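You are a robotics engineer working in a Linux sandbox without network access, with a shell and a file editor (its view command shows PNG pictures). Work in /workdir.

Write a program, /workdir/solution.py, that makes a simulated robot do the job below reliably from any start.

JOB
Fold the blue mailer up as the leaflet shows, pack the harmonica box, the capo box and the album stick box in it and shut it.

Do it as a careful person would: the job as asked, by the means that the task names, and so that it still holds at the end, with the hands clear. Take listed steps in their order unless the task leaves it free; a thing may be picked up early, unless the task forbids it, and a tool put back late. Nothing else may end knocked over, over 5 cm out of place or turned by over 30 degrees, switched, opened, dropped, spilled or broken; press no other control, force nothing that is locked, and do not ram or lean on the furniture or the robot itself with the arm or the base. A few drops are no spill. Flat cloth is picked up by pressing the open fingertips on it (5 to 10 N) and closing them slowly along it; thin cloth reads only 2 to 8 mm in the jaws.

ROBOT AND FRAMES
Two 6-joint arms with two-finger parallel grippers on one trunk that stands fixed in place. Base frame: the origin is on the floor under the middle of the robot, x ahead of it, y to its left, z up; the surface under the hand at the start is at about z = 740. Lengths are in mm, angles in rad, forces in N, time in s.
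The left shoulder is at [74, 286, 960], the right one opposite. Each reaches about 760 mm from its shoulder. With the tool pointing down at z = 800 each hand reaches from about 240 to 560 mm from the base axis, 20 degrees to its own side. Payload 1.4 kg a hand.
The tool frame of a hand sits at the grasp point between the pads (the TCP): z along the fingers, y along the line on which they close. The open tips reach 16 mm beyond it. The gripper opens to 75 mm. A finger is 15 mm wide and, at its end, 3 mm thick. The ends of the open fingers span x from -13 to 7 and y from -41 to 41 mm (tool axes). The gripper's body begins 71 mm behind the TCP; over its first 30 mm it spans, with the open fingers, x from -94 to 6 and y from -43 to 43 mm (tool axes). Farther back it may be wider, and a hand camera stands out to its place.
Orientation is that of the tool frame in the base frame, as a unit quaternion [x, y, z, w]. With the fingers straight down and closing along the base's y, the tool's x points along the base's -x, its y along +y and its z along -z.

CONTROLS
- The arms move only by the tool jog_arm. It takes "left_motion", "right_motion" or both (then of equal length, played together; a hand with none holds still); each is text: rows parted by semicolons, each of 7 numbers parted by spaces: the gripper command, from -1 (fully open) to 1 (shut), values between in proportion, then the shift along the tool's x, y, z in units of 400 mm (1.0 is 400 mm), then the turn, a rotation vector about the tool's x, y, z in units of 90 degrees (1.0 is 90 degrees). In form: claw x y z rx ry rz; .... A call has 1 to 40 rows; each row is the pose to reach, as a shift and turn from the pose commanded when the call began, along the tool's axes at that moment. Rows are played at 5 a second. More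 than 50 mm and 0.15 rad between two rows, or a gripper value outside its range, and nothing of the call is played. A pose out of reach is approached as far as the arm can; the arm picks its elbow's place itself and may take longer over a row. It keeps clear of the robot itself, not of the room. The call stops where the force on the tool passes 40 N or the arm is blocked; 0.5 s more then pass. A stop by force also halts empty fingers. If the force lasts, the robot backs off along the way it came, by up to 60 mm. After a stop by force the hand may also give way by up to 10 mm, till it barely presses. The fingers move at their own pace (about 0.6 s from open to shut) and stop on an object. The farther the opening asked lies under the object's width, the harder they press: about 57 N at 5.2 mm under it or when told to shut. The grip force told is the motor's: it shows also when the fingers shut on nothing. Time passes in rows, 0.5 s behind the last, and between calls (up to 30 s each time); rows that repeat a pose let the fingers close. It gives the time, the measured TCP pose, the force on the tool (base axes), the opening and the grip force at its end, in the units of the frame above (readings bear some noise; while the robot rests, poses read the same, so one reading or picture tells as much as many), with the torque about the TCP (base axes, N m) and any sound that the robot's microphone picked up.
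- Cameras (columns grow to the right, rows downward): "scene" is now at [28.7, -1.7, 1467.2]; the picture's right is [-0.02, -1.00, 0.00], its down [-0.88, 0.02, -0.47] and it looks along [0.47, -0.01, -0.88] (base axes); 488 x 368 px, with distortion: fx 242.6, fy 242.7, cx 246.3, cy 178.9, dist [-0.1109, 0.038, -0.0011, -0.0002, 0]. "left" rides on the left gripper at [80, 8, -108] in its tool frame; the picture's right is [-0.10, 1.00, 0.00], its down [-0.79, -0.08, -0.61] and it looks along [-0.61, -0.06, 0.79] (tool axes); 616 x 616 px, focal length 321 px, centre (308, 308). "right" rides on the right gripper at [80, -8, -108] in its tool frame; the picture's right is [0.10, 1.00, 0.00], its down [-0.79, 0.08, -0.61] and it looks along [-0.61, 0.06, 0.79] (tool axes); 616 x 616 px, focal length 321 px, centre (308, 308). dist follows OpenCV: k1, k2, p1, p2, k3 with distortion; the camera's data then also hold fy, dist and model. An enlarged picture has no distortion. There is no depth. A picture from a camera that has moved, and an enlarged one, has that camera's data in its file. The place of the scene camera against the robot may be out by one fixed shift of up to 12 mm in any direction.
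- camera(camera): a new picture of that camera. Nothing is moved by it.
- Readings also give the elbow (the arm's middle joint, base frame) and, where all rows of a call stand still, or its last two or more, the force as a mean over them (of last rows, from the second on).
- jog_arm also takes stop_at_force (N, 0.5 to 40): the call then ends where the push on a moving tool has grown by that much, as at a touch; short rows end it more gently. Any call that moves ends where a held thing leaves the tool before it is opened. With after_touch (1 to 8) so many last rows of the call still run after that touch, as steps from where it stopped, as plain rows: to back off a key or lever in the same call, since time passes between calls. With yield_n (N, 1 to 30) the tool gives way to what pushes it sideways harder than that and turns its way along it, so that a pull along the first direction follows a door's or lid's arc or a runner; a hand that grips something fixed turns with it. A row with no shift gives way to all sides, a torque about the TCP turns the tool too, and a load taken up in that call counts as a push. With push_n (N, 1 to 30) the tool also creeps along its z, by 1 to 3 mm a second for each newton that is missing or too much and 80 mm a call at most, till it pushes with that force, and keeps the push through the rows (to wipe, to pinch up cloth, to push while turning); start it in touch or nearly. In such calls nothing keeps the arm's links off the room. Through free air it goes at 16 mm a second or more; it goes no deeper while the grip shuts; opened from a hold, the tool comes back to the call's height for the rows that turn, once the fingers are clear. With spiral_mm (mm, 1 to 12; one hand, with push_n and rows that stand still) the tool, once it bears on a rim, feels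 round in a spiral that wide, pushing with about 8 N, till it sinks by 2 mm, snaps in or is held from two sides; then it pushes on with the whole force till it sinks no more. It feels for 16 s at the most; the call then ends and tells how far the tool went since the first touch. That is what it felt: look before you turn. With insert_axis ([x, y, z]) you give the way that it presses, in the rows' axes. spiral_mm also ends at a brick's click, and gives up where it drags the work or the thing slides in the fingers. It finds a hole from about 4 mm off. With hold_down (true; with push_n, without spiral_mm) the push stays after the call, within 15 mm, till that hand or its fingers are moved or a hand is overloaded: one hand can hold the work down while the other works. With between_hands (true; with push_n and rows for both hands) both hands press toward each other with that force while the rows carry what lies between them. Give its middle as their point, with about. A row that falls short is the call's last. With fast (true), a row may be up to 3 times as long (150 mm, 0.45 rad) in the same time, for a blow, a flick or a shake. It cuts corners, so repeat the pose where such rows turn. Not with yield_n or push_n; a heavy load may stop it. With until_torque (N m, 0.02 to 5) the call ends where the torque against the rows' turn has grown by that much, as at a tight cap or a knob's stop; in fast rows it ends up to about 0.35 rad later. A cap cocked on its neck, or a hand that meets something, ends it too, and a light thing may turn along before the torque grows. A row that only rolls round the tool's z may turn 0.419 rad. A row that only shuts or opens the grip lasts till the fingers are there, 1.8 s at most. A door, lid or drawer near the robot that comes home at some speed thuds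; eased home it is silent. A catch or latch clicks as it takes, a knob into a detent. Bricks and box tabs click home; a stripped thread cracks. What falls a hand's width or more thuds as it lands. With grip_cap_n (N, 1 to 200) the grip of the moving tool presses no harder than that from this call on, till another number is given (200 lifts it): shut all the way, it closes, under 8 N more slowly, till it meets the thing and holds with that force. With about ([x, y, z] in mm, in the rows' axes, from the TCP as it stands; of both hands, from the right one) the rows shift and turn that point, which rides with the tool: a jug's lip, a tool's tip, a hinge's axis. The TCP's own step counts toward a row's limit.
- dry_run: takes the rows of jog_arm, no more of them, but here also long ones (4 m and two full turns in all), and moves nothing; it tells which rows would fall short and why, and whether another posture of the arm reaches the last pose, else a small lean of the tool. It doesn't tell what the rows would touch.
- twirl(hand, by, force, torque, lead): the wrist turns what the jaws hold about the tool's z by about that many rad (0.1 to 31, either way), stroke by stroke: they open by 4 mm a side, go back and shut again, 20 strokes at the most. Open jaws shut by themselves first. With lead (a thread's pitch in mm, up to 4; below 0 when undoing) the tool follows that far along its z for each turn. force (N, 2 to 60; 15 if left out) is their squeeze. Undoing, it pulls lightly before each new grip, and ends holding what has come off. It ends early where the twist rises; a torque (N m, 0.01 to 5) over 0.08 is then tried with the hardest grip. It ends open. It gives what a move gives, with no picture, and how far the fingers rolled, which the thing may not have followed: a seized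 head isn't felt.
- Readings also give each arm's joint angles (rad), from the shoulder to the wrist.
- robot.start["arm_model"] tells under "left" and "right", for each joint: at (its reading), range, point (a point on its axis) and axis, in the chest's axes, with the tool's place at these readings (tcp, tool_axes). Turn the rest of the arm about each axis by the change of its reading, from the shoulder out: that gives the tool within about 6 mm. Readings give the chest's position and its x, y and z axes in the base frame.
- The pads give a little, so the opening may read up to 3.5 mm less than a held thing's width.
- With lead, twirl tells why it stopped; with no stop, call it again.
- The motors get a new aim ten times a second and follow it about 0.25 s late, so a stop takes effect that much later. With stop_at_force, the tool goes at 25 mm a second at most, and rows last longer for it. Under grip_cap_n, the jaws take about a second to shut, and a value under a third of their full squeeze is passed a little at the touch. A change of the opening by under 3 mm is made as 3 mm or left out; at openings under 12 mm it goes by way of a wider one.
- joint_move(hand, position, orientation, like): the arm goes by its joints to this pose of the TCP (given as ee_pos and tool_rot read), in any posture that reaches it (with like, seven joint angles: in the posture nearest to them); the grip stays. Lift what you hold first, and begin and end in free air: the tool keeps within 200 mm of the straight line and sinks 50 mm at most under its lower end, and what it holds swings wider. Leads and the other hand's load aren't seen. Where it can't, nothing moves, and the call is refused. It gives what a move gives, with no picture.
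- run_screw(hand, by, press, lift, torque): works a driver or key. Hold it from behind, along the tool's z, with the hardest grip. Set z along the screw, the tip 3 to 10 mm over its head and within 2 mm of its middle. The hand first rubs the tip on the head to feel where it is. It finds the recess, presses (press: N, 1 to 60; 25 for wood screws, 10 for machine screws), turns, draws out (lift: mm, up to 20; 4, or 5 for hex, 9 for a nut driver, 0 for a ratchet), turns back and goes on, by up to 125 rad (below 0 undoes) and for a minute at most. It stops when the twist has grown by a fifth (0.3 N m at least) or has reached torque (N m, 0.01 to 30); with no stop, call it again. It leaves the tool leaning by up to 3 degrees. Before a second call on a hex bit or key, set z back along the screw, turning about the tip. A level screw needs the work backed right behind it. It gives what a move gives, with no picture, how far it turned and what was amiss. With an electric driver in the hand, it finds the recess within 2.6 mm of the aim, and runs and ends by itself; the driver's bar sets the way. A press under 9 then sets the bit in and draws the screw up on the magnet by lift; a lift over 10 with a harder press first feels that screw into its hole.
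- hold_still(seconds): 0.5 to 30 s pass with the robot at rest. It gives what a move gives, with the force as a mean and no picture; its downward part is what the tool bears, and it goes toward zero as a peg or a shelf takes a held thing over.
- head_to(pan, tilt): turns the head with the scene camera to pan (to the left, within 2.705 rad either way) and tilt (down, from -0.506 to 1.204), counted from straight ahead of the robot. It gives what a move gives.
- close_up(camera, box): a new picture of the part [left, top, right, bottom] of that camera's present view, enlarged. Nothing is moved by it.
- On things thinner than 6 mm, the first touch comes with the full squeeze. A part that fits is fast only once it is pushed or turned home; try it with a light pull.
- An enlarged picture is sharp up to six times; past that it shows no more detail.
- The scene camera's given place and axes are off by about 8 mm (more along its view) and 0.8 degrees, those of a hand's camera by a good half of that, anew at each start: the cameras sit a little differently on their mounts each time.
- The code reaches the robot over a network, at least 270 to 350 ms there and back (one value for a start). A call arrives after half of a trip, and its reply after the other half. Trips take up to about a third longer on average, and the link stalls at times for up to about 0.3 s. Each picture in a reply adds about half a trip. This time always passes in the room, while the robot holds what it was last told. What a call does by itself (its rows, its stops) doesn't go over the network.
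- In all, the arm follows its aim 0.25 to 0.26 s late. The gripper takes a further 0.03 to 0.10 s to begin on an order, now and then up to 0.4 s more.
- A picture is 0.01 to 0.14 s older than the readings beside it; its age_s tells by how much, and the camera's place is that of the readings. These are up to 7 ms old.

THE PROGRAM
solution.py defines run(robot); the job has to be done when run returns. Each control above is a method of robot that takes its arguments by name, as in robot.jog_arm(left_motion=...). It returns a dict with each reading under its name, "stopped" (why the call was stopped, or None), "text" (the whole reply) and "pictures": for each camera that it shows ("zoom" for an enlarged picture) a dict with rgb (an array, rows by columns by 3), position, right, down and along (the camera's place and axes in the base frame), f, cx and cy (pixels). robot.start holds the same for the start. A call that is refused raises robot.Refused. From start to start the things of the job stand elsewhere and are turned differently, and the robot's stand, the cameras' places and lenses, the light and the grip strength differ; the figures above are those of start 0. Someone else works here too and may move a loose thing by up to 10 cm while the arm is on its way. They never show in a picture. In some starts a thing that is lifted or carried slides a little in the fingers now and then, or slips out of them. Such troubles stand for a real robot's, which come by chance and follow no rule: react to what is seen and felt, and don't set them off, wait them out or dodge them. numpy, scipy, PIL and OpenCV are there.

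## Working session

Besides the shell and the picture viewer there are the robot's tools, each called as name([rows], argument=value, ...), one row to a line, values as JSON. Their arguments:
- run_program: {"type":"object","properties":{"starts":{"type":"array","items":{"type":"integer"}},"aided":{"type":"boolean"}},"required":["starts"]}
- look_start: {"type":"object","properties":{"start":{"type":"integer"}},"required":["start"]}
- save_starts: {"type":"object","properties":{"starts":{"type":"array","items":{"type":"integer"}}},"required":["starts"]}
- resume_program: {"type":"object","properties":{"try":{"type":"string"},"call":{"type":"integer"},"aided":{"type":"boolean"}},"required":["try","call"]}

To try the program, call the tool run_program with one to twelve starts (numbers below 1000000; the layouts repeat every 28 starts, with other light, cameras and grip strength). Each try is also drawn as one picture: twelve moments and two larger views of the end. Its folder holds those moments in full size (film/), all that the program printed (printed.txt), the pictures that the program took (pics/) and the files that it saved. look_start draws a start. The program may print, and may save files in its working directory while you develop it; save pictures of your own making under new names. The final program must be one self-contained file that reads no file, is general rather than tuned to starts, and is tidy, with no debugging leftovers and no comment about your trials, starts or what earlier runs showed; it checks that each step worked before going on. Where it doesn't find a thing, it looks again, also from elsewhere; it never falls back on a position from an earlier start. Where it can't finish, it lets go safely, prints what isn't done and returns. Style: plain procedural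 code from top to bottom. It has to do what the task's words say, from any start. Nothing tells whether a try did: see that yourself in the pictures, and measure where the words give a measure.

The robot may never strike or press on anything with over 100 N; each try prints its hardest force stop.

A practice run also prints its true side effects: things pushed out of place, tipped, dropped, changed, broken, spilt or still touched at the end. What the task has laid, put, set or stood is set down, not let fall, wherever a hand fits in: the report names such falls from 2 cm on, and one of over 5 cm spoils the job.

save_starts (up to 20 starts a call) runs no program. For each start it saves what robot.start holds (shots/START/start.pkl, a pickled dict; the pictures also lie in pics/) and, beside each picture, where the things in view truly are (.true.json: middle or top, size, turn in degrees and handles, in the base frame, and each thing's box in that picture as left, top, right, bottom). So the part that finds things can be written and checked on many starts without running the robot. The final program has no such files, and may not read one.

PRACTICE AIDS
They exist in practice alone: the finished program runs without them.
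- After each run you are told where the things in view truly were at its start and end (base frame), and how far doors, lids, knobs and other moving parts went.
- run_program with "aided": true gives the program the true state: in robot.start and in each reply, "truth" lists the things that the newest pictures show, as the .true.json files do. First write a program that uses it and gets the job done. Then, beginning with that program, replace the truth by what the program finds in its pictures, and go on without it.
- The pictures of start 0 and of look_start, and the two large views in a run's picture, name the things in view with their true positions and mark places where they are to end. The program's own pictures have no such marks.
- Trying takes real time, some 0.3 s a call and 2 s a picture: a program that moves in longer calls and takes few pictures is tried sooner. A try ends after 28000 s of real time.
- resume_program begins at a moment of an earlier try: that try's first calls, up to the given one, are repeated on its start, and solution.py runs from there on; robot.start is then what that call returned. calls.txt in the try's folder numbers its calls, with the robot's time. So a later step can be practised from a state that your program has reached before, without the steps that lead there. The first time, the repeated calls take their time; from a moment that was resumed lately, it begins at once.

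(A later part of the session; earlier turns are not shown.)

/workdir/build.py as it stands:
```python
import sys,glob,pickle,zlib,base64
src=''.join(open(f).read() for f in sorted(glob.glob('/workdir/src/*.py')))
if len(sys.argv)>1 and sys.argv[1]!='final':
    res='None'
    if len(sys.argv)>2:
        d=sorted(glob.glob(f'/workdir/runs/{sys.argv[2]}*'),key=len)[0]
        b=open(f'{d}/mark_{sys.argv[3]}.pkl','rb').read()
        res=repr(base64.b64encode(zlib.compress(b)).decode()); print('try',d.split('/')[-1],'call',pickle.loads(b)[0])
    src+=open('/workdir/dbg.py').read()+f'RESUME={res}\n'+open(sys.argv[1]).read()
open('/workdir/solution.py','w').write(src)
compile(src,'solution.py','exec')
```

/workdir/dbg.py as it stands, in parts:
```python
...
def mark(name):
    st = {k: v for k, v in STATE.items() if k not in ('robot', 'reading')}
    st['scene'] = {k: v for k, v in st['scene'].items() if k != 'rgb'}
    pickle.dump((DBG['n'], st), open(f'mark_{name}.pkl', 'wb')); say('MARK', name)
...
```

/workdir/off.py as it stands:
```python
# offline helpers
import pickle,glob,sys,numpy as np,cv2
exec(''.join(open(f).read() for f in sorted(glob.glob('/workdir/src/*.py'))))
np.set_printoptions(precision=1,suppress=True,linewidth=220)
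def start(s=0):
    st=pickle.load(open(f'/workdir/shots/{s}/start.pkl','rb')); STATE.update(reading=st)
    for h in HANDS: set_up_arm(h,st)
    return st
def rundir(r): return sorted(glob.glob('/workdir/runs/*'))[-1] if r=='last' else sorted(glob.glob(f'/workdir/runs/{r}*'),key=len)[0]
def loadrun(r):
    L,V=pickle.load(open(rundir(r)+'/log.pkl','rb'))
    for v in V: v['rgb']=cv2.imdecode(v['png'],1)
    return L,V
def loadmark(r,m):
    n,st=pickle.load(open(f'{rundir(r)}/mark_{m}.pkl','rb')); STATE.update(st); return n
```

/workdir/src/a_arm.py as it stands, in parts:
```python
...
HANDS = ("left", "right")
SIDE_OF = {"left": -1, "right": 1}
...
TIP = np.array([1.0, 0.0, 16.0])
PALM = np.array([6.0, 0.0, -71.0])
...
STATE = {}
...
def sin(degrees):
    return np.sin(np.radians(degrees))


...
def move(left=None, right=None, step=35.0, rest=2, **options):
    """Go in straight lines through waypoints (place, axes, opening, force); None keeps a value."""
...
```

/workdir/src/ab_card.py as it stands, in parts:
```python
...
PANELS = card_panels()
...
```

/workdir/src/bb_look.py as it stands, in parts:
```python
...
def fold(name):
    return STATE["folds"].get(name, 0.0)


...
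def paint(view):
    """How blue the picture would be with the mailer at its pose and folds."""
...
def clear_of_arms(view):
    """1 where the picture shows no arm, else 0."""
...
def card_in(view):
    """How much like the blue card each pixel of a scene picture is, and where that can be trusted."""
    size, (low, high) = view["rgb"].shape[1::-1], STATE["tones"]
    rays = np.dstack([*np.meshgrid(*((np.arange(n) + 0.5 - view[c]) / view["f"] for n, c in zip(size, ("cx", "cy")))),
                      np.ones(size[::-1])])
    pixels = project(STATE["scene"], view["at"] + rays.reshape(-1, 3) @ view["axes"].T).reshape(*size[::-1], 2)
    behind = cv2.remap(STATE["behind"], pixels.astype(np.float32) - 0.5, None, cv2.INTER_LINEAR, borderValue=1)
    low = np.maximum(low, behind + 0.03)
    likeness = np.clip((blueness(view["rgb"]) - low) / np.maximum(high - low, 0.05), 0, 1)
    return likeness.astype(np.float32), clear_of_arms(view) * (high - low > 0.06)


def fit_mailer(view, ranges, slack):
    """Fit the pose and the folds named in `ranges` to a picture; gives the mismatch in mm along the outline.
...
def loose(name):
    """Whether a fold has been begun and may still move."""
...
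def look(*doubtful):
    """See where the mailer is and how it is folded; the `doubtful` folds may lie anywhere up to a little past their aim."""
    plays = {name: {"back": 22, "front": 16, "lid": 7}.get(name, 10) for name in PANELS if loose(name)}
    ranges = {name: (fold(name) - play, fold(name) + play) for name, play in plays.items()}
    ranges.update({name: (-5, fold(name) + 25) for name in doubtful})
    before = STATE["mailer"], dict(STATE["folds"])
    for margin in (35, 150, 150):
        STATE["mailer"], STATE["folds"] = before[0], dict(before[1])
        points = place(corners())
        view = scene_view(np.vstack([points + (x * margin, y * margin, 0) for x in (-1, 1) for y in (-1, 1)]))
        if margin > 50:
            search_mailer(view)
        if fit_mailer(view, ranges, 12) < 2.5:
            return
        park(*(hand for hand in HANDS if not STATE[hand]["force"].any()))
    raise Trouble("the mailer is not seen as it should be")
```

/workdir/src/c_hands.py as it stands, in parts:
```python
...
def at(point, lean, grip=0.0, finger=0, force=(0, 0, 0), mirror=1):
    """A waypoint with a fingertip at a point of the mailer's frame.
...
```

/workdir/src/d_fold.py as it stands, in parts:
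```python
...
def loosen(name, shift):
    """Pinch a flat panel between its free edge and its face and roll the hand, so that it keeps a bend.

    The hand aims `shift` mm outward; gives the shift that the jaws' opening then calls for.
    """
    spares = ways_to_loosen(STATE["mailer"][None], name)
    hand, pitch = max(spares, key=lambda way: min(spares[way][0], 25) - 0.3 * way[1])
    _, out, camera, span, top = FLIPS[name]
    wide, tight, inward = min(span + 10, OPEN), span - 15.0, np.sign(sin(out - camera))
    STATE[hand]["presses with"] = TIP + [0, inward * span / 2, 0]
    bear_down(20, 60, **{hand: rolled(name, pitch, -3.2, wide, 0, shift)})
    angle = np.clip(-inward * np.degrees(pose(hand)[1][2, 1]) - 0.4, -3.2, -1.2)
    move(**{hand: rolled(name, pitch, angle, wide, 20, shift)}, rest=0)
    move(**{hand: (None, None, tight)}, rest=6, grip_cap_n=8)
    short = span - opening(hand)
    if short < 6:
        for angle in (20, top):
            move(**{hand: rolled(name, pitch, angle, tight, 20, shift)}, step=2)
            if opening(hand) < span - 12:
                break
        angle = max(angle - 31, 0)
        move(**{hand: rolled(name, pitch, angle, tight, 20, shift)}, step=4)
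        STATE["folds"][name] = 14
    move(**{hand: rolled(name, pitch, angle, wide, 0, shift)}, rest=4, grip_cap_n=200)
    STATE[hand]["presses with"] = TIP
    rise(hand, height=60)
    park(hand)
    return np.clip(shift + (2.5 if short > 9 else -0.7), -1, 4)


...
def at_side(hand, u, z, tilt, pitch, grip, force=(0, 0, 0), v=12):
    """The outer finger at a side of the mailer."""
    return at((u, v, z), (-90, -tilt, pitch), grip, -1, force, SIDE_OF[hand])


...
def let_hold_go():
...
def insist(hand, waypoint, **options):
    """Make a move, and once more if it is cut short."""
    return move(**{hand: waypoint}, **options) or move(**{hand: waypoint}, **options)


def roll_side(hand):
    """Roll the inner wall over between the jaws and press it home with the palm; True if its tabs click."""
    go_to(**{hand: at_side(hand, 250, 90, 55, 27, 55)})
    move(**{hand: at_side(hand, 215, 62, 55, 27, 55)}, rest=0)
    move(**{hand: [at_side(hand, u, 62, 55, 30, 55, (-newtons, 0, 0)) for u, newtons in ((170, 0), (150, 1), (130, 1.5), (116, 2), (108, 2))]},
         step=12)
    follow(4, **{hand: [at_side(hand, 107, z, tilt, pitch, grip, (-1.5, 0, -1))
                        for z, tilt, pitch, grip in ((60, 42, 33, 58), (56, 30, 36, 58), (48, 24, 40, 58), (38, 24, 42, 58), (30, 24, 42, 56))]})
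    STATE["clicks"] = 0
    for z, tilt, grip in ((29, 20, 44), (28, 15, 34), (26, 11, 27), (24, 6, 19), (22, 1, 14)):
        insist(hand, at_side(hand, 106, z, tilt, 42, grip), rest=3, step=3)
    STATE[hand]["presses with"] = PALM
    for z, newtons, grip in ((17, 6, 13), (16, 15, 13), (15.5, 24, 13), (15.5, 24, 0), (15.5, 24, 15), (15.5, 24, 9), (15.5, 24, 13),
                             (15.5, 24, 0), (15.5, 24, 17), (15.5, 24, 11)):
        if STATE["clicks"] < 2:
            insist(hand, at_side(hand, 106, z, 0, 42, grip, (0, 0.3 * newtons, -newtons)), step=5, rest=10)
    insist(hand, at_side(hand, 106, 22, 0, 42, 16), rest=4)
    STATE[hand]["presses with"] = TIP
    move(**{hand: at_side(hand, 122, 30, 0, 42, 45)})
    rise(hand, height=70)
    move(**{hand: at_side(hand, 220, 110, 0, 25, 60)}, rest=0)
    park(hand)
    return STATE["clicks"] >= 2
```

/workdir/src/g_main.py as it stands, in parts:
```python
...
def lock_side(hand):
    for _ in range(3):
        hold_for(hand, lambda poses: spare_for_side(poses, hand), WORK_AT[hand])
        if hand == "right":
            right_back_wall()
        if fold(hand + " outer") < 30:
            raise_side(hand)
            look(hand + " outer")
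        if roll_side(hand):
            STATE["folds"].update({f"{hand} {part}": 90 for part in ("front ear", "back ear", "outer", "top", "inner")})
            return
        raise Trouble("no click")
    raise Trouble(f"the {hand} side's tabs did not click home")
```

```bash
cd /workdir && cat old/e_left049.py | tail -45; cut -c1-200 runs/047_start0/out.txt | tail -32; cut -c1-200 runs/049_start0/out.txt | tail -22
```

```text
    move(**{h:[E(-10,75,0,6),E(-17,48)]}); settle(h); rp(h,'behind ear')
    follow(4,**{h:[E(a,46,np.clip(a/10,0,3)) for a in (5,18,32,46,60,75,90,105,118,130,top,top)]}); rp(h,'in')
    call('hold_still',seconds=7)
    move(**{h:[E(110,45,2),E(90),E(70),E(55,52,0,10),at((190,0,70),(-90,-52,20),mirror=m)]}); rp(h,'out')
def side(m=1):
    h='right' if m>0 else 'left'; k=h[0]
    V=(k+'ow',k+'wt',k+'iw',k+'fe',k+'be','fw','bw')
    S=lambda u,z,T,p,g,F=(0,0,0),v=-8: at((u,v,z),(-90,-T,p),g,-1,F,m)
    go_to(**{h:S(275,70,52,8,40)}); move(**{h:S(262,8,52,8,40)}); settle(h); move(**{h:[S(262,5,52,8,40),S(235,5,52,8,40)]},step=10)
    A=lambda a,F=0,r=131: S(103.3+r*cos(a),1.4+r*sin(a),52,np.interp(a,[10,70],[8,27]),40,F*np.array([-sin(a),0,cos(a)]))
    move(**{h:[A(a,min(a/30,1.2)) for a in (14,28,42,56,70,84,96,108)]},step=12); rp(h,'up')
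    call('hold_still',seconds=3)
    move(**{h:[A(90),A(70),A(58),S(215,115,52,27,40),S(215,62,55,27,55,v=12)]}); rp(h,'outside')
    mark(k+'up')
    move(**{h:[S(u,62,55,30,55,(-F,0,0),12) for u,F in ((170,0),(150,1),(130,1.5),(116,2),(108,2))]},step=12)
    follow(4,**{h:[S(107,z,T,p,g,(-1.5,0,-1),12) for z,T,p,g in ((60,42,33,58),(56,30,36,58),(48,24,40,58),(38,24,42,58),(30,24,42,56))]})
    rp(h,'half'); mark(k+'half')
    for g,T,z in ((44,20,29),(34,15,28),(27,11,26),(19,6,24),(14,1,22)):
        for _ in range(2):
            if move(**{h:S(106,z,T,42,g,v=12)},rest=3,step=3): break
    rp(h,g)
    STATE[h]['presses with']=PALM
    for z,F in ((17,6),(16,15),(15.5,24)):
        for _ in range(2):
            if move(**{h:S(106,z,0,42,13,(0,F*0.3,-F),12)},step=5,rest=10): break
        rp(h,F)
    move(**{h:(None,None,0.0)},rest=8,grip_cap_n=200); rp(h,'shut')
    STATE[h]['presses with']=TIP
    move(**{h:S(106,22,0,42,16,v=12)},rest=4); move(**{h:S(122,30,0,42,45,v=12)}); rise(h,height=70); move(**{h:S(220,110,0,25,60)}); rp(h,'away')
def experiment():
    upd()
    for h in HANDS: swing(h,joints(h))
    B=lambda u,a,F=0: at(folded('lid',(u,190,-4),{'back':a}),(-90,55,18),force=(0,-F,0))
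    move(left=[B(-75,75),B(-220,75),B(-260,110)]); park('left'); upd()
    H=hold_front('right',-55,88)
    way=along_slide(np.array([435,90,-93.]),lambda:H(0),1.0)
    move(right=way,step=15); settle('right',within=2); STATE['mailer']=np.array([435,90,-93.]); rp('right','carried'); upd()
    move(right=H())
    ear('back',138,-1); upd()
    ear('front',138,-1); upd()
    mark('lears'); need(min(STATE['folds']['left back ear'],STATE['folds']['left front ear'])>78,'ears')
    side(-1)
    move(right=H(0)); move(right=(None,None,36.),rest=3); rise('right'); park('left','right'); upd()
    snap(0,0,90,220)
    mark('box')
[279]   >> stopped in row 2 (right hand): the held thing left the tool; the commanded pose is now the measured one
[279]   >> STOP stopped in row 2 (right hand): the held thing left the tool; the commanded pose is now the measured one
[282] 14 r tip [96.8 16.8 30.7] err [-1.2  4.8  8.6] F [ 2 -3  3] op 14  | bw=81 fw=91 rbe=90 rfe=90 riw=121 row=90 rwt=52
[284] let go l tip [-42.7 -36.6 130. ] err [ 7.6 22.9 26.6] F [ 0  0 -1] op 30  | bw=81 fw=89 llw=26 rbe=90 rfe=90 riw=121 row=90 rwt=52 | off [-1  2 -1] tilt 0
[285] behind l tip [-69.3 127.5 147.8] err [ 5.7 11.6 28.4] F [0 2 0] op 0  | bw=81 fw=88 llw=26 rbe=90 rfe=90 riw=121 row=90 rwt=52 | off [-1  2 -1] tilt 0
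[286]     l tip [-72 102 156] lack [ -3 -12 -27] ff [-0.  -0.2  0. ] op 0 bw=81 fw=88 l=1 riw=121 rwt=52
[287]     l tip [-72  77 146] lack [ -3  -4 -14] ff [ 0.2 -1.5 -3.6] op 0 bw=81 fw=88 l=6 riw=121 rwt=53 | off [  1 -10   6] tilt 0
[288]     l tip [-73  66 145] lack [ -2  -5 -13] ff [ 0.  -1.8 -3.9] op 0 bw=81 fw=88 l=9 riw=121 rwt=54 | off [  1 -12   7] tilt 0
[289]     l tip [-74  63 145] lack [ -1  -7 -13] ff [ 0.1 -1.8 -3.9] op 0 bw=82 fw=88 l=10 riw=121 rwt=54 | off [  0 -13   7] tilt 0
[290]     l tip [-74  63 145] lack [ -1  -6 -13] ff [ 0.1 -1.9 -3.9] op 0 bw=82 fw=88 l=10 riw=121 rwt=54 | off [  0 -13   7] tilt 0
[290] MARK both
[291]   >> stopped in row 2 (right hand): the held thing left the tool; the commanded pose is now the measured one
[291]   >> STOP stopped in row 2 (right hand): the held thing left the tool; the commanded pose is now the measured one
[293] 6 r tip [99.5 15.5 21.6] err [1.  3.5 4.6] F [ 2 -2 11] op 12  | bw=82 fw=88 l=9 llw=26 rbe=90 rfe=90 riw=119 row=90 rwt=60 | off [  0 -14   7] tilt 0
[294] 12 r tip [101.1  16.8  21.6] err [2.6 4.8 5.6] F [ 2 -3 17] op 12  | bw=82 fw=88 l=8 llw=26 rbe=90 rfe=90 riw=119 row=90 rwt=61 | off [  0 -14   7] tilt 0
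[295] 18 r tip [102.1  16.3  20.4] err [3.6 4.3 4.9] F [ 2 -6 23] op 12  | bw=84 fw=88 l=5 llw=26 rbe=90 rfe=90 riw=117 row=90 rwt=63 | off [  0 -14   7] tilt 0
[296]   >> heard: click, click
[296] 24 r tip [103.3  15.8  14.9] err [ 4.8  3.8 -0.6] F [ 2 -8 28] op 12  | bw=86 fw=88 llw=26 rbe=90 rfe=90 riw=98 row=90 rwt=82 | off [  0 -14   7] tilt 0
[297] wait r tip [102.8  16.3  15.6] err [4.3 4.3 0.1] F [ 2 -7 28] op 12  | bw=86 fw=88 llw=26 rbe=90 rfe=90 riw=97 row=90 rwt=83 | off [ -1 -14   7] tilt 0
[298] wait r tip [102.8  16.3  15.6] err [4.3 4.3 0.1] F [ 2 -7 28] op 12  | bw=86 fw=88 llw=26 rbe=90 rfe=90 riw=96 row=90 rwt=85 | off [ -1 -13   7] tilt 0
[299] shut r tip [103.8  17.5  15.9] err [5.3 5.5 0.4] F [ 2 -7 28] op 10  | bw=88 fw=88 llw=26 rbe=90 rfe=90 riw=94 row=90 rwt=87 | off [  0 -10   5] tilt 0
[300] shut r tip [103.6  18.   16.6] err [5.1 6.  1.1] F [ 2 -7 28] op 9  | bw=88 fw=88 llw=26 rbe=90 rfe=90 riw=93 row=90 rwt=87 | off [ 0 -9  5] tilt 0
[300] MARK pressed
[301] open r tip [96.6 13.3 24.3] err [-0.4  1.3  2.3] F [ 0  0 -1] op 16  | bw=88 fw=88 llw=26 rbe=90 rfe=90 riw=88 row=90 rwt=92 | off [  1 -10   5] tilt 0
[302] open r tip [96.7 13.8 33.9] err [-1.8  1.8  3.9] F [-1  1 -1] op 45  | bw=88 fw=88 llw=26 rbe=90 rfe=90 riw=88 row=90 rwt=92 | off [  1 -10   5] tilt 0
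[304] away r tip [189.9  -5.1 114.5] err [0.9 2.9 4.5] F [ 0  0 -1] op 60  | bw=88 llw=26 rbe=90 rfe=90 riw=88 row=90 rwt=92 | off [  1 -10   5] tilt 0
[305] MARK side
[330] behind ear l tip [-142.4   81.4   17.6] err [ 1.2  0.2 -0.1] F [ 0  0 -2] op 0  | fw=88 liw=17 llw=26 rbe=90 rfe=90 riw=88 row=90 rwt=92
[342] in l tip [-69.8  29.4  19.7] err [-2.   2.9  0.3] F [-1 -1  1] op 0  | bw=89 fw=89 lbe=140 rbe=90 rfe=90 riw=88 row=90 rwt=92
[344] out l tip [-190.9   -0.2   69.1] err [-0.9 -0.2 -0.9] F [ 1 -1  1] op 0  | fw=89 lbe=83 liw=17 rbe=90 rfe=90 riw=88 row=90 rwt=92
[347] behind ear l tip [-143.8  -80.5   17.6] err [-0.2  0.6 -0.3] F [ 0  1 -1] op 0  | fw=89 lbe=83 liw=17 rbe=90 rfe=90 riw=88 row=90 rwt=92
[359] in l tip [-68.7 -27.9  18.2] err [-0.9 -1.5 -1. ] F [-2  2 -2] op 0  | bw=89 fw=89 lbe=83 lfe=143 rbe=90 rfe=90 riw=88 row=90 rwt=92
[361] out l tip [-192.1    0.3   70. ] err [-2.1  0.3 -0. ] F [ 1 -1  1] op 0  | fw=89 lbe=83 lfe=85 liw=17 rbe=90 rfe=90 riw=88 row=90 rwt=92
[361] MARK lears
[366] up l tip [-53.2  -6.2 145.6] err [-3.3  1.8  3. ] F [-3  1  1] op 40  | fw=89 l=-3 liw=33 llw=154 low=90 lwt=6 rbe=90 rfe=90 riw=88 row=90 rwt=92 | off [ 2  2 -1] tilt 0
[368] outside l tip [-199.2   10.7   83.4] err [-0.6 -1.3 -2. ] F [ 1 -2  0] op 55  | fw=89 lbe=84 lfe=85 liw=23 low=48 rbe=90 rfe=90 riw=88 row=90 rwt=92 | off [ 2  2 -1] tilt 0
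[368] MARK lup
[374] half l tip [-78.8   5.3  36.4] err [ 1.8 -6.7 -5.4] F [-1  0  1] op 55  | fw=89 lbe=90 lfe=90 liw=110 llw=112 low=90 lwt=19 rfe=90 riw=88 row=90 rwt=92 | off [ 2  3 -1] tilt 0
[374] MARK lhalf
[378]   >> stopped in row 4 (left hand): the held thing left the tool; the commanded pose is now the measured one
[378]   >> STOP stopped in row 4 (left hand): the held thing left the tool; the commanded pose is now the measured one
[380] 14 l tip [-95.1  13.2  24.1] err [2.9 1.2 2. ] F [ 0 -3  3] op 15  | fw=89 lbe=90 lfe=90 liw=124 low=90 lwt=50 rbe=90 rfe=90 riw=88 row=90 rwt=92 | off [ 2  4 -1] tilt 0
[381] 6 l tip [-97.7  14.2  21.8] err [0.8 2.3 4.8] F [-1 -7 13] op 12  | fw=89 lbe=90 lfe=90 liw=110 low=90 lwt=67 rbe=90 rfe=90 riw=88 row=90 rwt=92 | off [ 2  4 -1] tilt 0
[382] 15 l tip [-98.3  14.4  20.5] err [0.2 2.4 4.5] F [ -2 -10  23] op 12  | fw=89 lbe=90 lfe=90 liw=108 low=90 lwt=70 rbe=90 rfe=90 riw=88 row=90 rwt=92 | off [ 3  5 -1] tilt 0
[383] 24 l tip [-99.   13.2  16.7] err [-0.5  1.2  1.2] F [ -2 -12  30] op 12  | fw=88 lbe=90 lfe=90 liw=108 low=90 lwt=70 rbe=90 rfe=90 riw=88 row=90 rwt=92 | off [ 3  5 -1] tilt 0
[384] shut l tip [-99.3  15.6  18.2] err [-0.8  3.6  2.7] F [ -2 -11  29] op 9  | fw=88 lbe=90 lfe=90 liw=106 low=90 lwt=74 rbe=90 rfe=90 riw=88 row=90 rwt=92 | off [ 2  7 -1] tilt 0
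[385]   >> heard: click, click
[388] away l tip [-191.1   -8.9  107.6] err [-2.1 -0.9 -2.4] F [ 0 -2 -1] op 61  | fw=88 lfe=90 liw=90 llw=96 low=90 lwt=90 rbe=90 rfe=90 riw=88 row=90 rwt=92 | off [ 2  7 -1] tilt 0
[393] MARK box
```

```bash
cd /workdir && cat > tmp/lk.py <<'E'
import sys; sys.path.insert(0,'/workdir')
from chk import *
start(0); loadmark('053','cal'); L,V=loadrun('057')
ims=[]
for v in V:
    if v['n'] in (251,295,385,413):
        STATE['mailer']=v['true']; STATE['folds']=dict(v['seen'])
        for h in HANDS: STATE['reading'][h+'_opening']=v['arms'][h][1]; STATE['reading'][h+'_joint angles']=np.insert(v['joints2'][h],2,0)
        seen,w=card_in(v); m=paint(v)
        d=np.dstack([128+127*(seen-m)*w]*3).astype(np.uint8); d[w==0]=(60,90,60)
        im=np.hstack([v['rgb'][...,::-1],d]); ims.append(cv2.resize(im,None,fx=1.4,fy=1.4,interpolation=cv2.INTER_CUBIC)); print(v['n'],v['rgb'].shape,v['true'],{k:round(x) for k,x in v['seen'].items() if abs(x)>1})
cv2.imwrite('tmp/m.png',np.vstack(ims[:3]))
E
python3 tmp/lk.py
```

```text
251 (372, 488, 3) [416.8 153.2 -80.6] {'right inner': 17, 'left inner': 21, 'right back ear': -10, 'front': 83, 'left back ear': -10, 'left wing': 25, 'back': 73}
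295 (372, 488, 3) [424.3  92.2 -90.6] {'right inner': 17, 'left inner': 21, 'right back ear': -10, 'front': 91, 'left back ear': 82, 'left wing': 25, 'back': 73}
385 (372, 488, 3) [407.7 172.1 -85.6] {'right inner': 17, 'right front ear': 86, 'left inner': 21, 'right back ear': 85, 'left front ear': 89, 'front': 91, 'left back ear': 82, 'left wing': 25, 'back': 69}
413 (372, 488, 3) [416.5 196.2 -89.6] {'right inner': 23, 'right top': 1, 'right front ear': 87, 'right outer': 48, 'left inner': 21, 'right back ear': 85, 'left front ear': 89, 'front': 91, 'left back ear': 82, 'left wing': 25, 'back': 86, 'lid': 1, 'right wing': 2}
```

View /workdir/tmp/m.png

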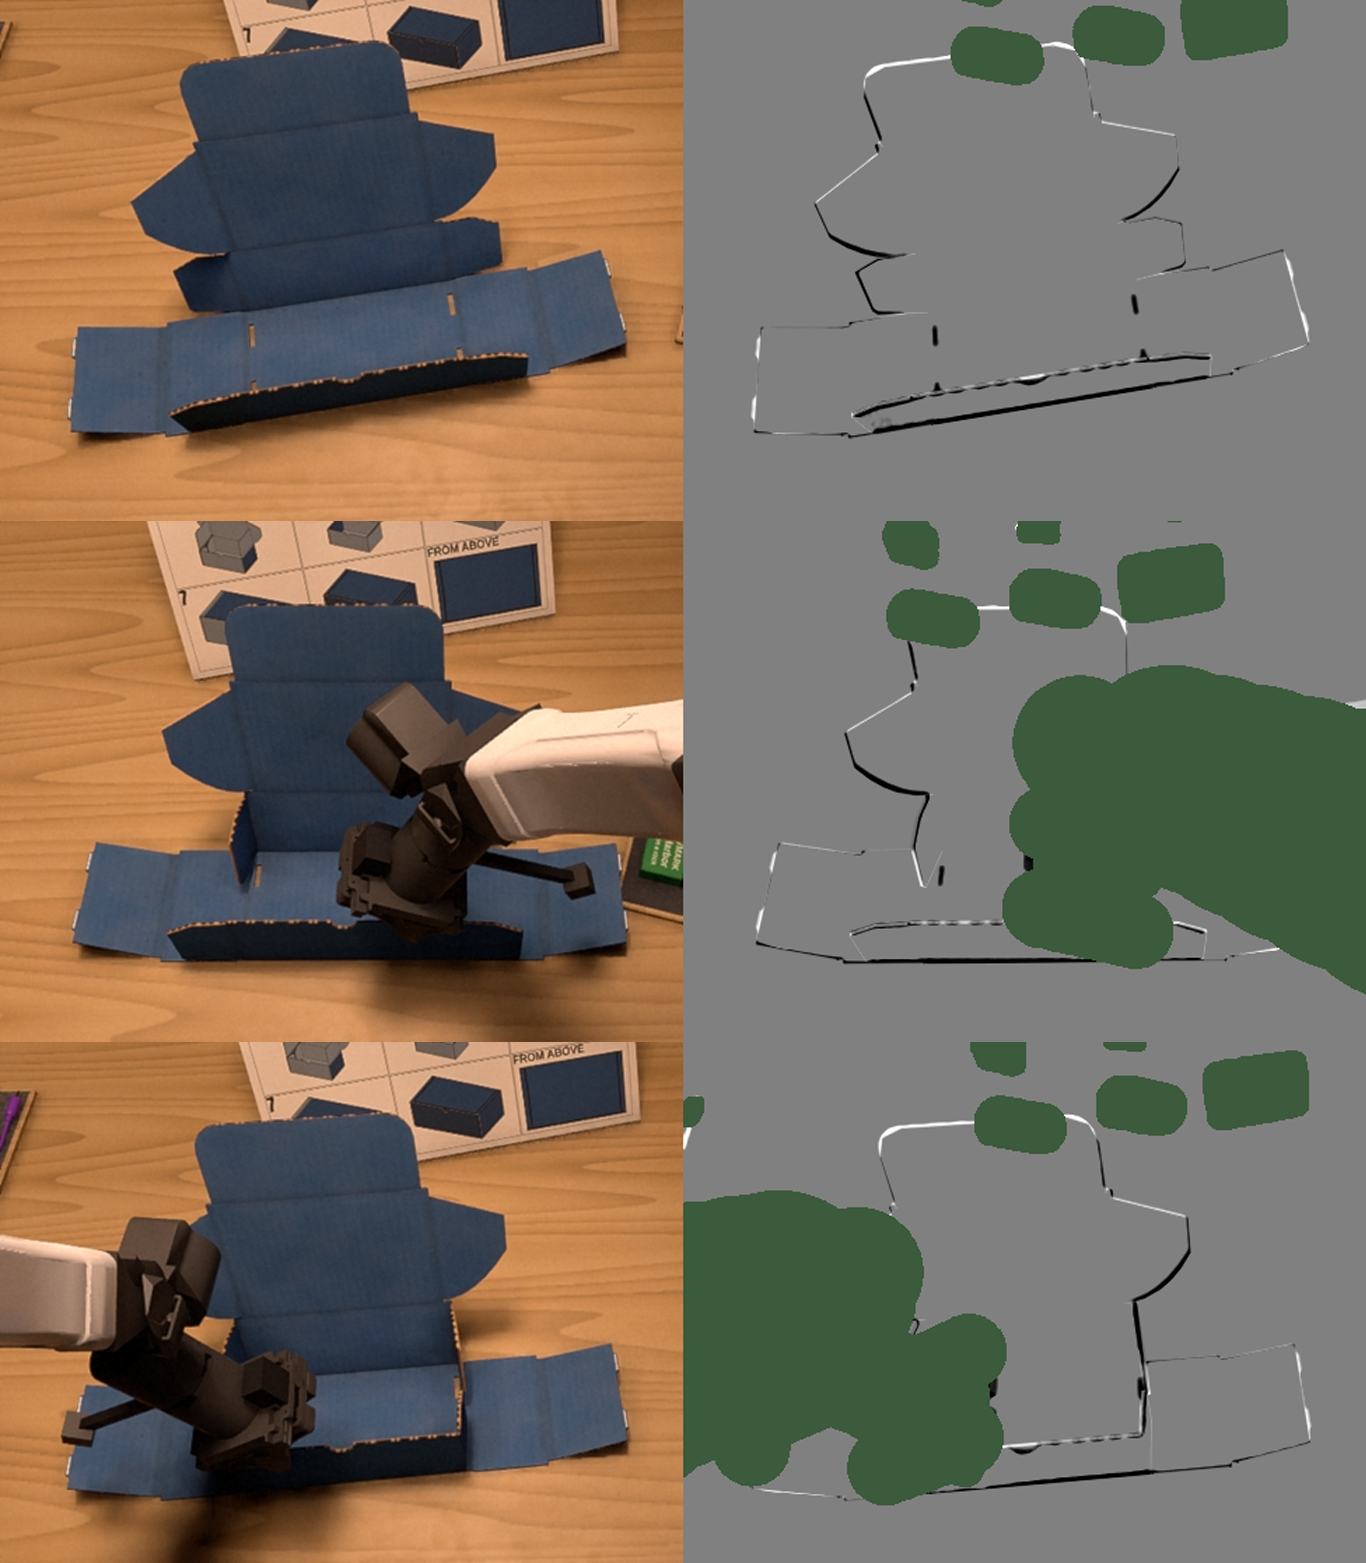

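```bash
cd /workdir && python3 - <<'E'
p='/workdir/src/bb_look.py'; s=open(p).read()
s=s.replace('''    return likeness.astype(np.float32), clear_of_arms(view) * (high - low > 0.06)''','''    # Next to bright wood, shaded card looks smaller than it is; the red alone tells how they mix at an edge.
    red, window = cv2.GaussianBlur(view["rgb"][..., 0].astype(np.float32), (0, 0), 0.8), np.ones((5, 5))
    least, most = (part(likeness.astype(np.float32), window) for part in (cv2.erode, cv2.dilate))
    share = (cv2.dilate(red, window) - red + 2) / (cv2.morphologyEx(red, cv2.MORPH_GRADIENT, window) + 4)
    return least + (most - least) * share, clear_of_arms(view) * (high - low > 0.06)''')
s=s.replace('''    plays = {name: {"back": 22, "front": 16, "lid": 7}.get(name, 10) for name in PANELS if loose(name)}''','''    walls = {"back": 22, "front": 16, "lid": 7}
    plays = {name: walls.get(name, 6) for name in PANELS if loose(name)}''')
s=s.replace('''        if fit_mailer(view, ranges, 12) < 2.5:
            return''','''        if fit_mailer(view, ranges, 12) < 2.5:
            STATE["folds"].update({name: before[1][name] for name in plays if name not in (*walls, *doubtful)})
            return''')
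open(p,'w').write(s)
E
cat > tmp/lk2.py <<'E'
import sys; sys.path.insert(0,'/workdir')
from chk import *
start(0); loadmark('053','cal'); L,V=loadrun(sys.argv[1] if len(sys.argv)>1 else '057')
short=lambda n:''.join(w[0] for w in n.split()) if ' ' in n else n
for v in V[4:]:
    if 'ranges' not in v: continue
    rng=np.random.default_rng(v['n'])
    STATE['mailer']=v['true']+rng.normal(0,[3,3,1]); STATE['folds']={k:x+rng.normal(0,2) for k,x in v['seen'].items() if abs(x)>5}
    for h in HANDS: STATE['reading'][h+'_opening']=v['arms'][h][1]; STATE['reading'][h+'_joint angles']=np.insert(v['joints2'][h],2,0)
    walls={"back": 22, "front": 16, "lid": 7}
    ranges={n:(fold(n)-walls.get(n,6),fold(n)+walls.get(n,6)) for n in PANELS if loose(n)}
    q=fit_mailer(v,ranges,12)
    print(v['n'],'q %.1f'%q,STATE['mailer']-v['true'],' '.join('%s%+.0f'%(short(k),fold(k)-v['seen'].get(k,0)) for k in ranges))
E
python3 tmp/lk2.py
```

```text
109 q 0.2 [-1.  -0.1 -0.3] front-1 lid+0 li-2
126 q 0.2 [-1.  -0.7 -0.2] front-1 lid+0 li-0 lw+1
141 q 0.2 [-0.8 -0.6  0.2] front-0 lid+0 li-1 lw+1 ri-3
162 q 0.2 [-0.9 -0.6  0.2] front+0 back-1 lid-3 li-1 lw+5 ri-3
176 q 0.1 [0.5 0.1 0.3] front-4 back-2 lid+2 li-3 lw-5 ri-6
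195 q 0.0 [ 0.5 -0.2  0.2] front-4 back+0 lid+1 li-2 lw+3 ri-7
221 q 0.1 [-0.8  0.2  0.1] front+1 back-1 lid+1 li+0 lw-0 ri-3
251 q 0.0 [ 1.5  0.2 -0.1] front-1 back-0 lid-1 li-3 lw-0 ri-6
252 q 0.0 [ 1.6  0.1 -0.1] front-1 back-0 lid-1 li-3 lw+0 ri-5
266 q 0.0 [0.9 1.1 0. ] front-1 back-1 lid-1 li-2 lw+1 ri-0
271 q 0.0 [ 1.4  0.1 -0.4] front-1 back-1 lid-1 li-2 lw+0 ri-15
295 q 0.0 [ 1.5  0.1 -0.2] front-1 back-2 lid+1 lbe+1 li-2 lw+1 ri-11
319 q 0.0 [ 0.8  0.3 -0.5] front-1 back-2 lid+2 lfe+1 lbe+2 li-2 lw+1 ri-9
324 q 0.0 [ 1.1 -0.  -0.5] front-1 back-1 lid+1 lfe+1 lbe+1 li-2 lw-0 ri-6
335 q 0.0 [ 0.9 -0.7 -0.1] front-1 back+0 lid-2 lfe-3 lbe+2 li-5 lw+3 ri-6
340 q 0.0 [1.2 1.  0.1] front-1 back+0 lid-2 lfe-3 lbe+3 li-4 lw-4 ri-6
364 q 0.0 [0.8 0.3 0. ] front-1 back-1 lid-1 lfe-1 lbe+2 li-4 lw-1 rbe-0 ri-6
385 q 0.0 [0.9 1.  0.3] front-1 back-1 lid-1 lfe+1 lbe+3 li-5 lw-1 rfe-3 rbe+2 ri-5
391 q 0.0 [ 1.2  0.8 -0.4] front-1 back-1 lid-0 lfe-0 lbe+5 li-5 lw+0 rfe-4 rbe-1 ri-6
413 q 0.0 [ 1.6  1.2 -0.5] front-1 back+1 lid-2 lfe-1 lbe-4 li-4 lw-1 rfe-4 rbe-2 ro-3 ri+6
```

```bash
cd /workdir && python3 - <<'E'
p='/workdir/src/d_fold.py'; s=open(p).read()
a=s.index('    STATE[hand]["presses with"] = PALM'); b=s.index('    STATE[hand]["presses with"] = TIP\n    move(**{hand: at_side(hand, 122')
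s=s[:a]+'''    STATE[hand]["presses with"] = PALM
    press_home(hand)
    insist(hand, astride(hand, 22, 18), rest=4, grip_cap_n=200)
'''+s[b:]
s=s.replace('''def roll_side(hand):''','''def astride(hand, z, grip, newtons=0.0, splay=0.0):
    """The jaws on both sides of a rolled wall and the palm on its top; `splay` swings the tips outward."""
    return at((99.5 + 58 * sin(splay), 12, z), (-90, splay, 42), grip, 0, (0, 0.3 * newtons, -newtons), SIDE_OF[hand])


def press_home(hand):
    for grip, cap, newtons, splay in LADDER:
        if STATE["clicks"] < 2:
            insist(hand, astride(hand, 16, grip, newtons, splay), step=5, rest=8, grip_cap_n=cap)


def roll_side(hand):''')
s=s.replace('''def astride(''','''LADDER = []


def astride(''')
s=s.replace('''    overbent_placeholder''','')
open(p,'w').write(s)
p='/workdir/src/g_main.py'; s=open(p).read()
s=s.replace('''            look(hand + " outer")
''','''            look(hand + " outer", hand + " inner")
''')
open(p,'w').write(s)
E
cat > e1.py <<'E'
LADDER=[(0,6,3,0),(0,6,14,0),(0,6,25,0),(0,4,25,0),(0,2.5,25,0),(20,200,25,0),(20,200,25,4),(20,200,25,7),(20,200,25,10),(20,200,25,13),(0,14,25,0),(0,7,25,0),(0,4,25,0)]
def experiment():
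    STATE['folds'].update({'right inner':17,'left back ear':82})
    lock_side('right'); STATE['stage']=6; mark('rside')
    lock_side('left'); STATE['stage']=7; mark('lside')
    let_hold_go(); look(); mark('box')
E
python3 build.py e1.py 057 rears
```

```text
try 057_start0 call 385
```

resume_program(try="057_start0", call=385, aided=true)

```text
start 0: the program ran to its end; ended at 1002 s after 68 calls; force stops 0; side effects: band mailer front is still touched; picture: runs/058_start0/film.png
truly, at the start (base frame, mm): blue mailer middle [405.0, 129.0, 741.0], turned -77.0 degrees; harmonica box middle [435.0, -346.0, 756.0], turned 162.0 degrees; blue mailer inside top [409.0, 130.0, 743.0], turned -77.0 degrees; capo box middle [457.0, -277.0, 756.0], turned 162.0 degrees; album stick box middle [479.0, -209.0, 756.0], turned 162.0 degrees; blue mailer front wall middle [312.0, 107.0, 741.0], turned to 0.0 degrees (shut 90.0, open 0.0); blue mailer right front ear middle [342.0, -15.0, 741.0], turned to -0.0 degrees (shut 90.0, open 0.0); order board middle [457.0, -277.0, 744.0], turned 162.0 degrees; blue mailer right inner wall middle [455.0, -84.0, 741.0], turned to 0.0 degrees (shut 90.0, open 0.0); blue mailer right wall top middle [446.0, -46.0, 741.0], turned to 0.0 degrees (shut 90.0, open 0.0); blue mailer left front ear middle [284.0, 231.0, 741.0], turned to -0.0 degrees (shut 90.0, open 0.0); blue mailer right outer wall middle [437.0, -7.0, 741.0], turned to -0.0 degrees (shut 90.0, open 0.0); blue mailer left outer wall middle [373.0, 265.0, 741.0], turned to -0.0 degrees (shut 90.0, open 0.0); blue mailer back wall middle [498.0, 151.0, 741.0], turned to -0.0 degrees (shut 90.0, open 0.0); blue mailer right back ear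 middle [525.0, 28.0, 741.0], turned to 0.0 degrees (shut 90.0, open 0.0); blue mailer left wall top middle [364.0, 304.0, 741.0], turned to 0.0 degrees (shut 90.0, open 0.0)
truly, at the end (base frame, mm): blue mailer middle [427.0, 202.0, 741.0], turned -90.0 degrees; harmonica box middle [435.0, -346.0, 756.0], turned 162.0 degrees; blue mailer inside top [431.0, 202.0, 743.0], turned -90.0 degrees; capo box middle [457.0, -277.0, 756.0], turned 162.0 degrees; album stick box middle [479.0, -209.0, 756.0], turned 162.0 degrees; blue mailer front wall middle [369.0, 202.0, 778.0], turned to 91.5 degrees (shut 90.0, open 0.0); blue mailer left back ear middle [463.0, 306.0, 779.0], turned to 82.2 degrees (shut 90.0, open 0.0); blue mailer left outer wall middle [427.0, 342.0, 742.0], turned to 0.2 degrees (shut 90.0, open 0.0); blue mailer back wall middle [489.0, 202.0, 778.0], turned to 84.7 degrees (shut 90.0, open 0.0); blue mailer left wall top middle [427.0, 382.0, 742.0], turned to 0.7 degrees (shut 90.0, open 0.0); blue mailer left lid wing middle [485.0, 319.0, 872.0], turned to 24.6 degrees (shut 90.0, open 0.0); blue mailer lid middle [497.0, 202.0, 872.0], turned to 1.1 degrees (shut 90.0, open 0.0); blue mailer right front ear middle [396.0, 101.0, 776.0], turned to 88.0 degrees (shut 90.0, open 0.0); blue mailer left inner wall middle [426.0, 418.0, 755.0], turned to 21.1 degrees (shut 90.0, open 0.0); blue mailer right inner wall middle [427.0, 88.0, 814.0], turned to 77.4 degrees (shut 90.0, open 0.0); blue mailer right back ear middle [463.0, 100.0, 779.0], turned to 84.6 degrees (shut 90.0, open 0.0)
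truly, parts that move: blue mailer front wall turns from 90 (shut) to 0 (open) degrees: 0 at the start, 0 to 139.8 on the way, 91.5 at the end; blue mailer right front ear turns from 90 (shut) to 0 (open) degrees: -0 at the start, -9.8 to 145.3 on the way, 88 at the end; blue mailer right inner wall turns from 90 (shut) to 0 (open) degrees: 0 at the start, 0 to 137.3 on the way, 77.4 at the end; blue mailer right wall top turns from 90 (shut) to 0 (open) degrees: 0 at the start, -2.1 to 75.6 on the way, 37.4 at the end; blue mailer left front ear turns from 90 (shut) to 0 (open) degrees: -0 at the start, -9.8 to 149.7 on the way, 88.9 at the end; blue mailer right outer wall turns from 90 (shut) to 0 (open) degrees: -0 at the start, -0 to 90.4 on the way, 51.4 at the end; blue mailer left outer wall turns from 90 (shut) to 0 (open) degrees: -0 at the start, -0.1 to 2.5 on the way, 0.2 at the end; blue mailer back wall turns from 90 (shut) to 0 (open) degrees: -0 at the start, -0.1 to 146.2 on the way, 84.7 at the end
Traceback (most recent call last):
  File "solution.py", line 1657, in run
    experiment()
    ~~~~~~~~~~^^
  File "solution.py", line 1726, in experiment
    lock_side('right'); STATE['stage']=6; mark('rside')
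    ~~~~~~~~~^^^^^^^^^
  File "solution.py", line 1592, in lock_side
    raise Trouble("no click")
<run_path>.Trouble: no click
```

```bash
cd /workdir && cut -c1-210 runs/058_start0/out.txt | head -50;  python3 tl.py 058 420 445 r 053 cal | cut -c1-200
```

```text
[386] == carry left [420. 200. -90.] t=842
[390]   end carry   bw=69 fw=90 lbe=82 lfe=89 liw=21 llw=25 rbe=85 rfe=86 | off [3 1 0] tilt 1
[392] look q=0.0 (423,198,0) err [ 1.5  0.9 -0.4] front=90+1 back=69-1 lid=-0-1 lfe=89+2 lbe=82+1 li=21-4 lw=25-2 rfe=86-3 rbe=85-1 ri=17-6
[392] == right_back_wall t=851
[402]   end right_back_wall   bw=86 fw=92 lbe=82 lfe=89 liw=21 llw=25 rbe=85 rfe=86 | off [ 0 -7  0] tilt 0
[402] == raise_side right t=879
[413]   end raise_side   bw=85 fw=92 lbe=82 lfe=89 liw=21 llw=25 rbe=85 rfe=88 | off [ 1 -7  0] tilt 0
[414] look q=0.1 (417,198,0) err [ 1.9  0.8 -0.4] front=92-1 back=85+1 lid=1-2 lfe=89+2 lbe=82-0 li=21-4 lw=25-2 rfe=88-5 rbe=85-2 ro=48-3 ri=23+7
[414] == roll_side right t=911
[425]   >> stopped in row 3 (right hand): the held thing left the tool; the commanded pose is now the measured one
[425]   >> STOP stopped in row 3 (right hand): the held thing left the tool; the commanded pose is now the measured one
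[428]   >> stopped in row 4 (right hand): the held thing left the tool; the commanded pose is now the measured one
[428]   >> STOP stopped in row 4 (right hand): the held thing left the tool; the commanded pose is now the measured one
[431]   >> stopped in row 3 (right hand): the held thing left the tool; the commanded pose is now the measured one
[431]   >> STOP stopped in row 3 (right hand): the held thing left the tool; the commanded pose is now the measured one
[444]   >> stopped in row 4 (right hand): the held thing left the tool; the commanded pose is now the measured one
[444]   >> STOP stopped in row 4 (right hand): the held thing left the tool; the commanded pose is now the measured one
[453]   end roll_side False  bw=85 fw=92 lbe=82 lfe=89 liw=21 llw=25 rfe=88 riw=77 | off [-3  0  0] tilt 0
[453] Traceback (most recent call last):
  File "solution.py", line 1657, in run
    experiment()
    ~~~~~~~~~~^^
  File "solution.py", line 1726, in experiment
    lock_side('right'); STATE['stage']=6; mark('rside')
    ~~~~~~~~~^^^^^^^^^
  File "solution.py", line 1592, in lock_side
    raise Trouble("no click")
<run_path>.Trouble: no click

420 off [-2 -1  1] | r (53 16 79.8) (106 15 55.4) op58 lack(3 -4 -6) F(3 -1 3) ri=85
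421 off [-2 -1  1] | r (53 14 67.2) (106 13 42.8) op59 lack(3 -3 -3) F(2 -1 2) ri=99 rt=12
422 off [-3 -1  1] | r (55 10 55.1) (106 9 31.7) op56 lack(4 1 0) F(0 1 2) ri=115 rt=10
423 off [-3 -1  1] | r (64 13 48.6) (107 12 32.8) op45 lack(2 -2 -2) F(2 -2 1) ri=126
424 off [-3 -1  1] | r (73 13 42.8) (107 12 33.5) op35 lack(2 -2 -4) F(2 -1 1) ri=137
425 off [-3  0  1] | r (80 13 40.4) (105 13 34.9) op26 lack(3 -3 -7) F(1 -1 0) ri=135 rt=21
426 off [-3  0  1] | r (79 12 40.9) (104 12 35.4) op26 lack(0 -0 -1) F(-0 1 -0) 
427 off [-3  0  1] | r (79 12 40.1) (105 12 34.8) op26 lack(3 -3 -7) F(3 -2 3) 
428 off [-3  0  1] | r (85 13 37.0) (106 13 34.6) op20 lack(3 -4 -9) F(3 -3 3) ri=128 rt=37
429 off [-3  0  1] | r (86 12 37.2) (104 12 35.2) op18 lack(-0 -0 -1) F(-1 1 0) 
430 off [-3  0  1] | r (87 13 37.0) (105 13 35.0) op18 lack(3 -3 -9) F(-0 -1 4) rt=40
431 off [-3  0  0] | r (90 15 35.2) (104 15 34.7) op14 lack(4 -3 -11) F(0 -1 2) ri=123 rt=49
432 off [-3  0  0] | r (89 13 34.6) (103 13 34.1) op14 lack(-0 -0 0) F(-0 0 -0) 
433 off [-3  0  0] | r (90 14 33.3) (105 14 32.8) op14 lack(4 -3 -9) F(1 -1 3) 
434 off [-3  0  0] | r (96 17 28.4) (105 16 28.4) op10 lack(2 -5 -11) F(3 -4 7) ri=121 rt=58
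435 off [-3  0  0] | r (98 17 25.1) (107 17 25.1) op8 lack(0 -6 -7) F(3 -7 17) rt=60
436 off [-3  0  0] | r (101 16 19.8) (110 16 20.0) op9 lack(-3 -5 -2) F(3 -10 28) ri=119
437 off [-3  0  0] | r (101 16 19.8) (110 16 20.0) op9 lack(-3 -5 -2) F(3 -10 28) 
438 off [-3  0  0] | r (101 16 19.8) (110 16 20.0) op9 lack(-3 -5 -2) F(3 -9 28) 
439 off [-3  0  1] | r (91 16 22.9) (111 16 23.0) op19 lack(2 -6 -5) F(-1 -9 27) ri=101 rt=69
440 off [-3  0  1] | r (93 17 21.8) (114 17 23.0) op20 lack(3 -8 -5) F(2 -9 27) ri=96 rt=76
441 off [-3  0  1] | r (92 17 21.7) (113 17 23.9) op21 lack(7 -8 -5) F(3 -8 27) ri=98 rt=73
442 off [-3  0  1] | r (93 18 21.2) (114 17 24.1) op22 lack(10 -8 -5) F(4 -9 27) rfe=93 ri=100
443 off [-3  0  1] | r (95 18 19.9) (117 17 23.6) op22 lack(10 -8 -4) F(4 -9 27) ri=103 rt=71
444 off [-3  1  1] | r (92 17 26.7) (105 16 26.3) op14 lack(4 -8 -9) F(0 -0 4) rfe=90
445 off [-3  1  1] | r (96 18 28.5) (106 17 28.2) op10 lack(-1 0 -1) F(1 -1 3) ri=111 rt=69
```

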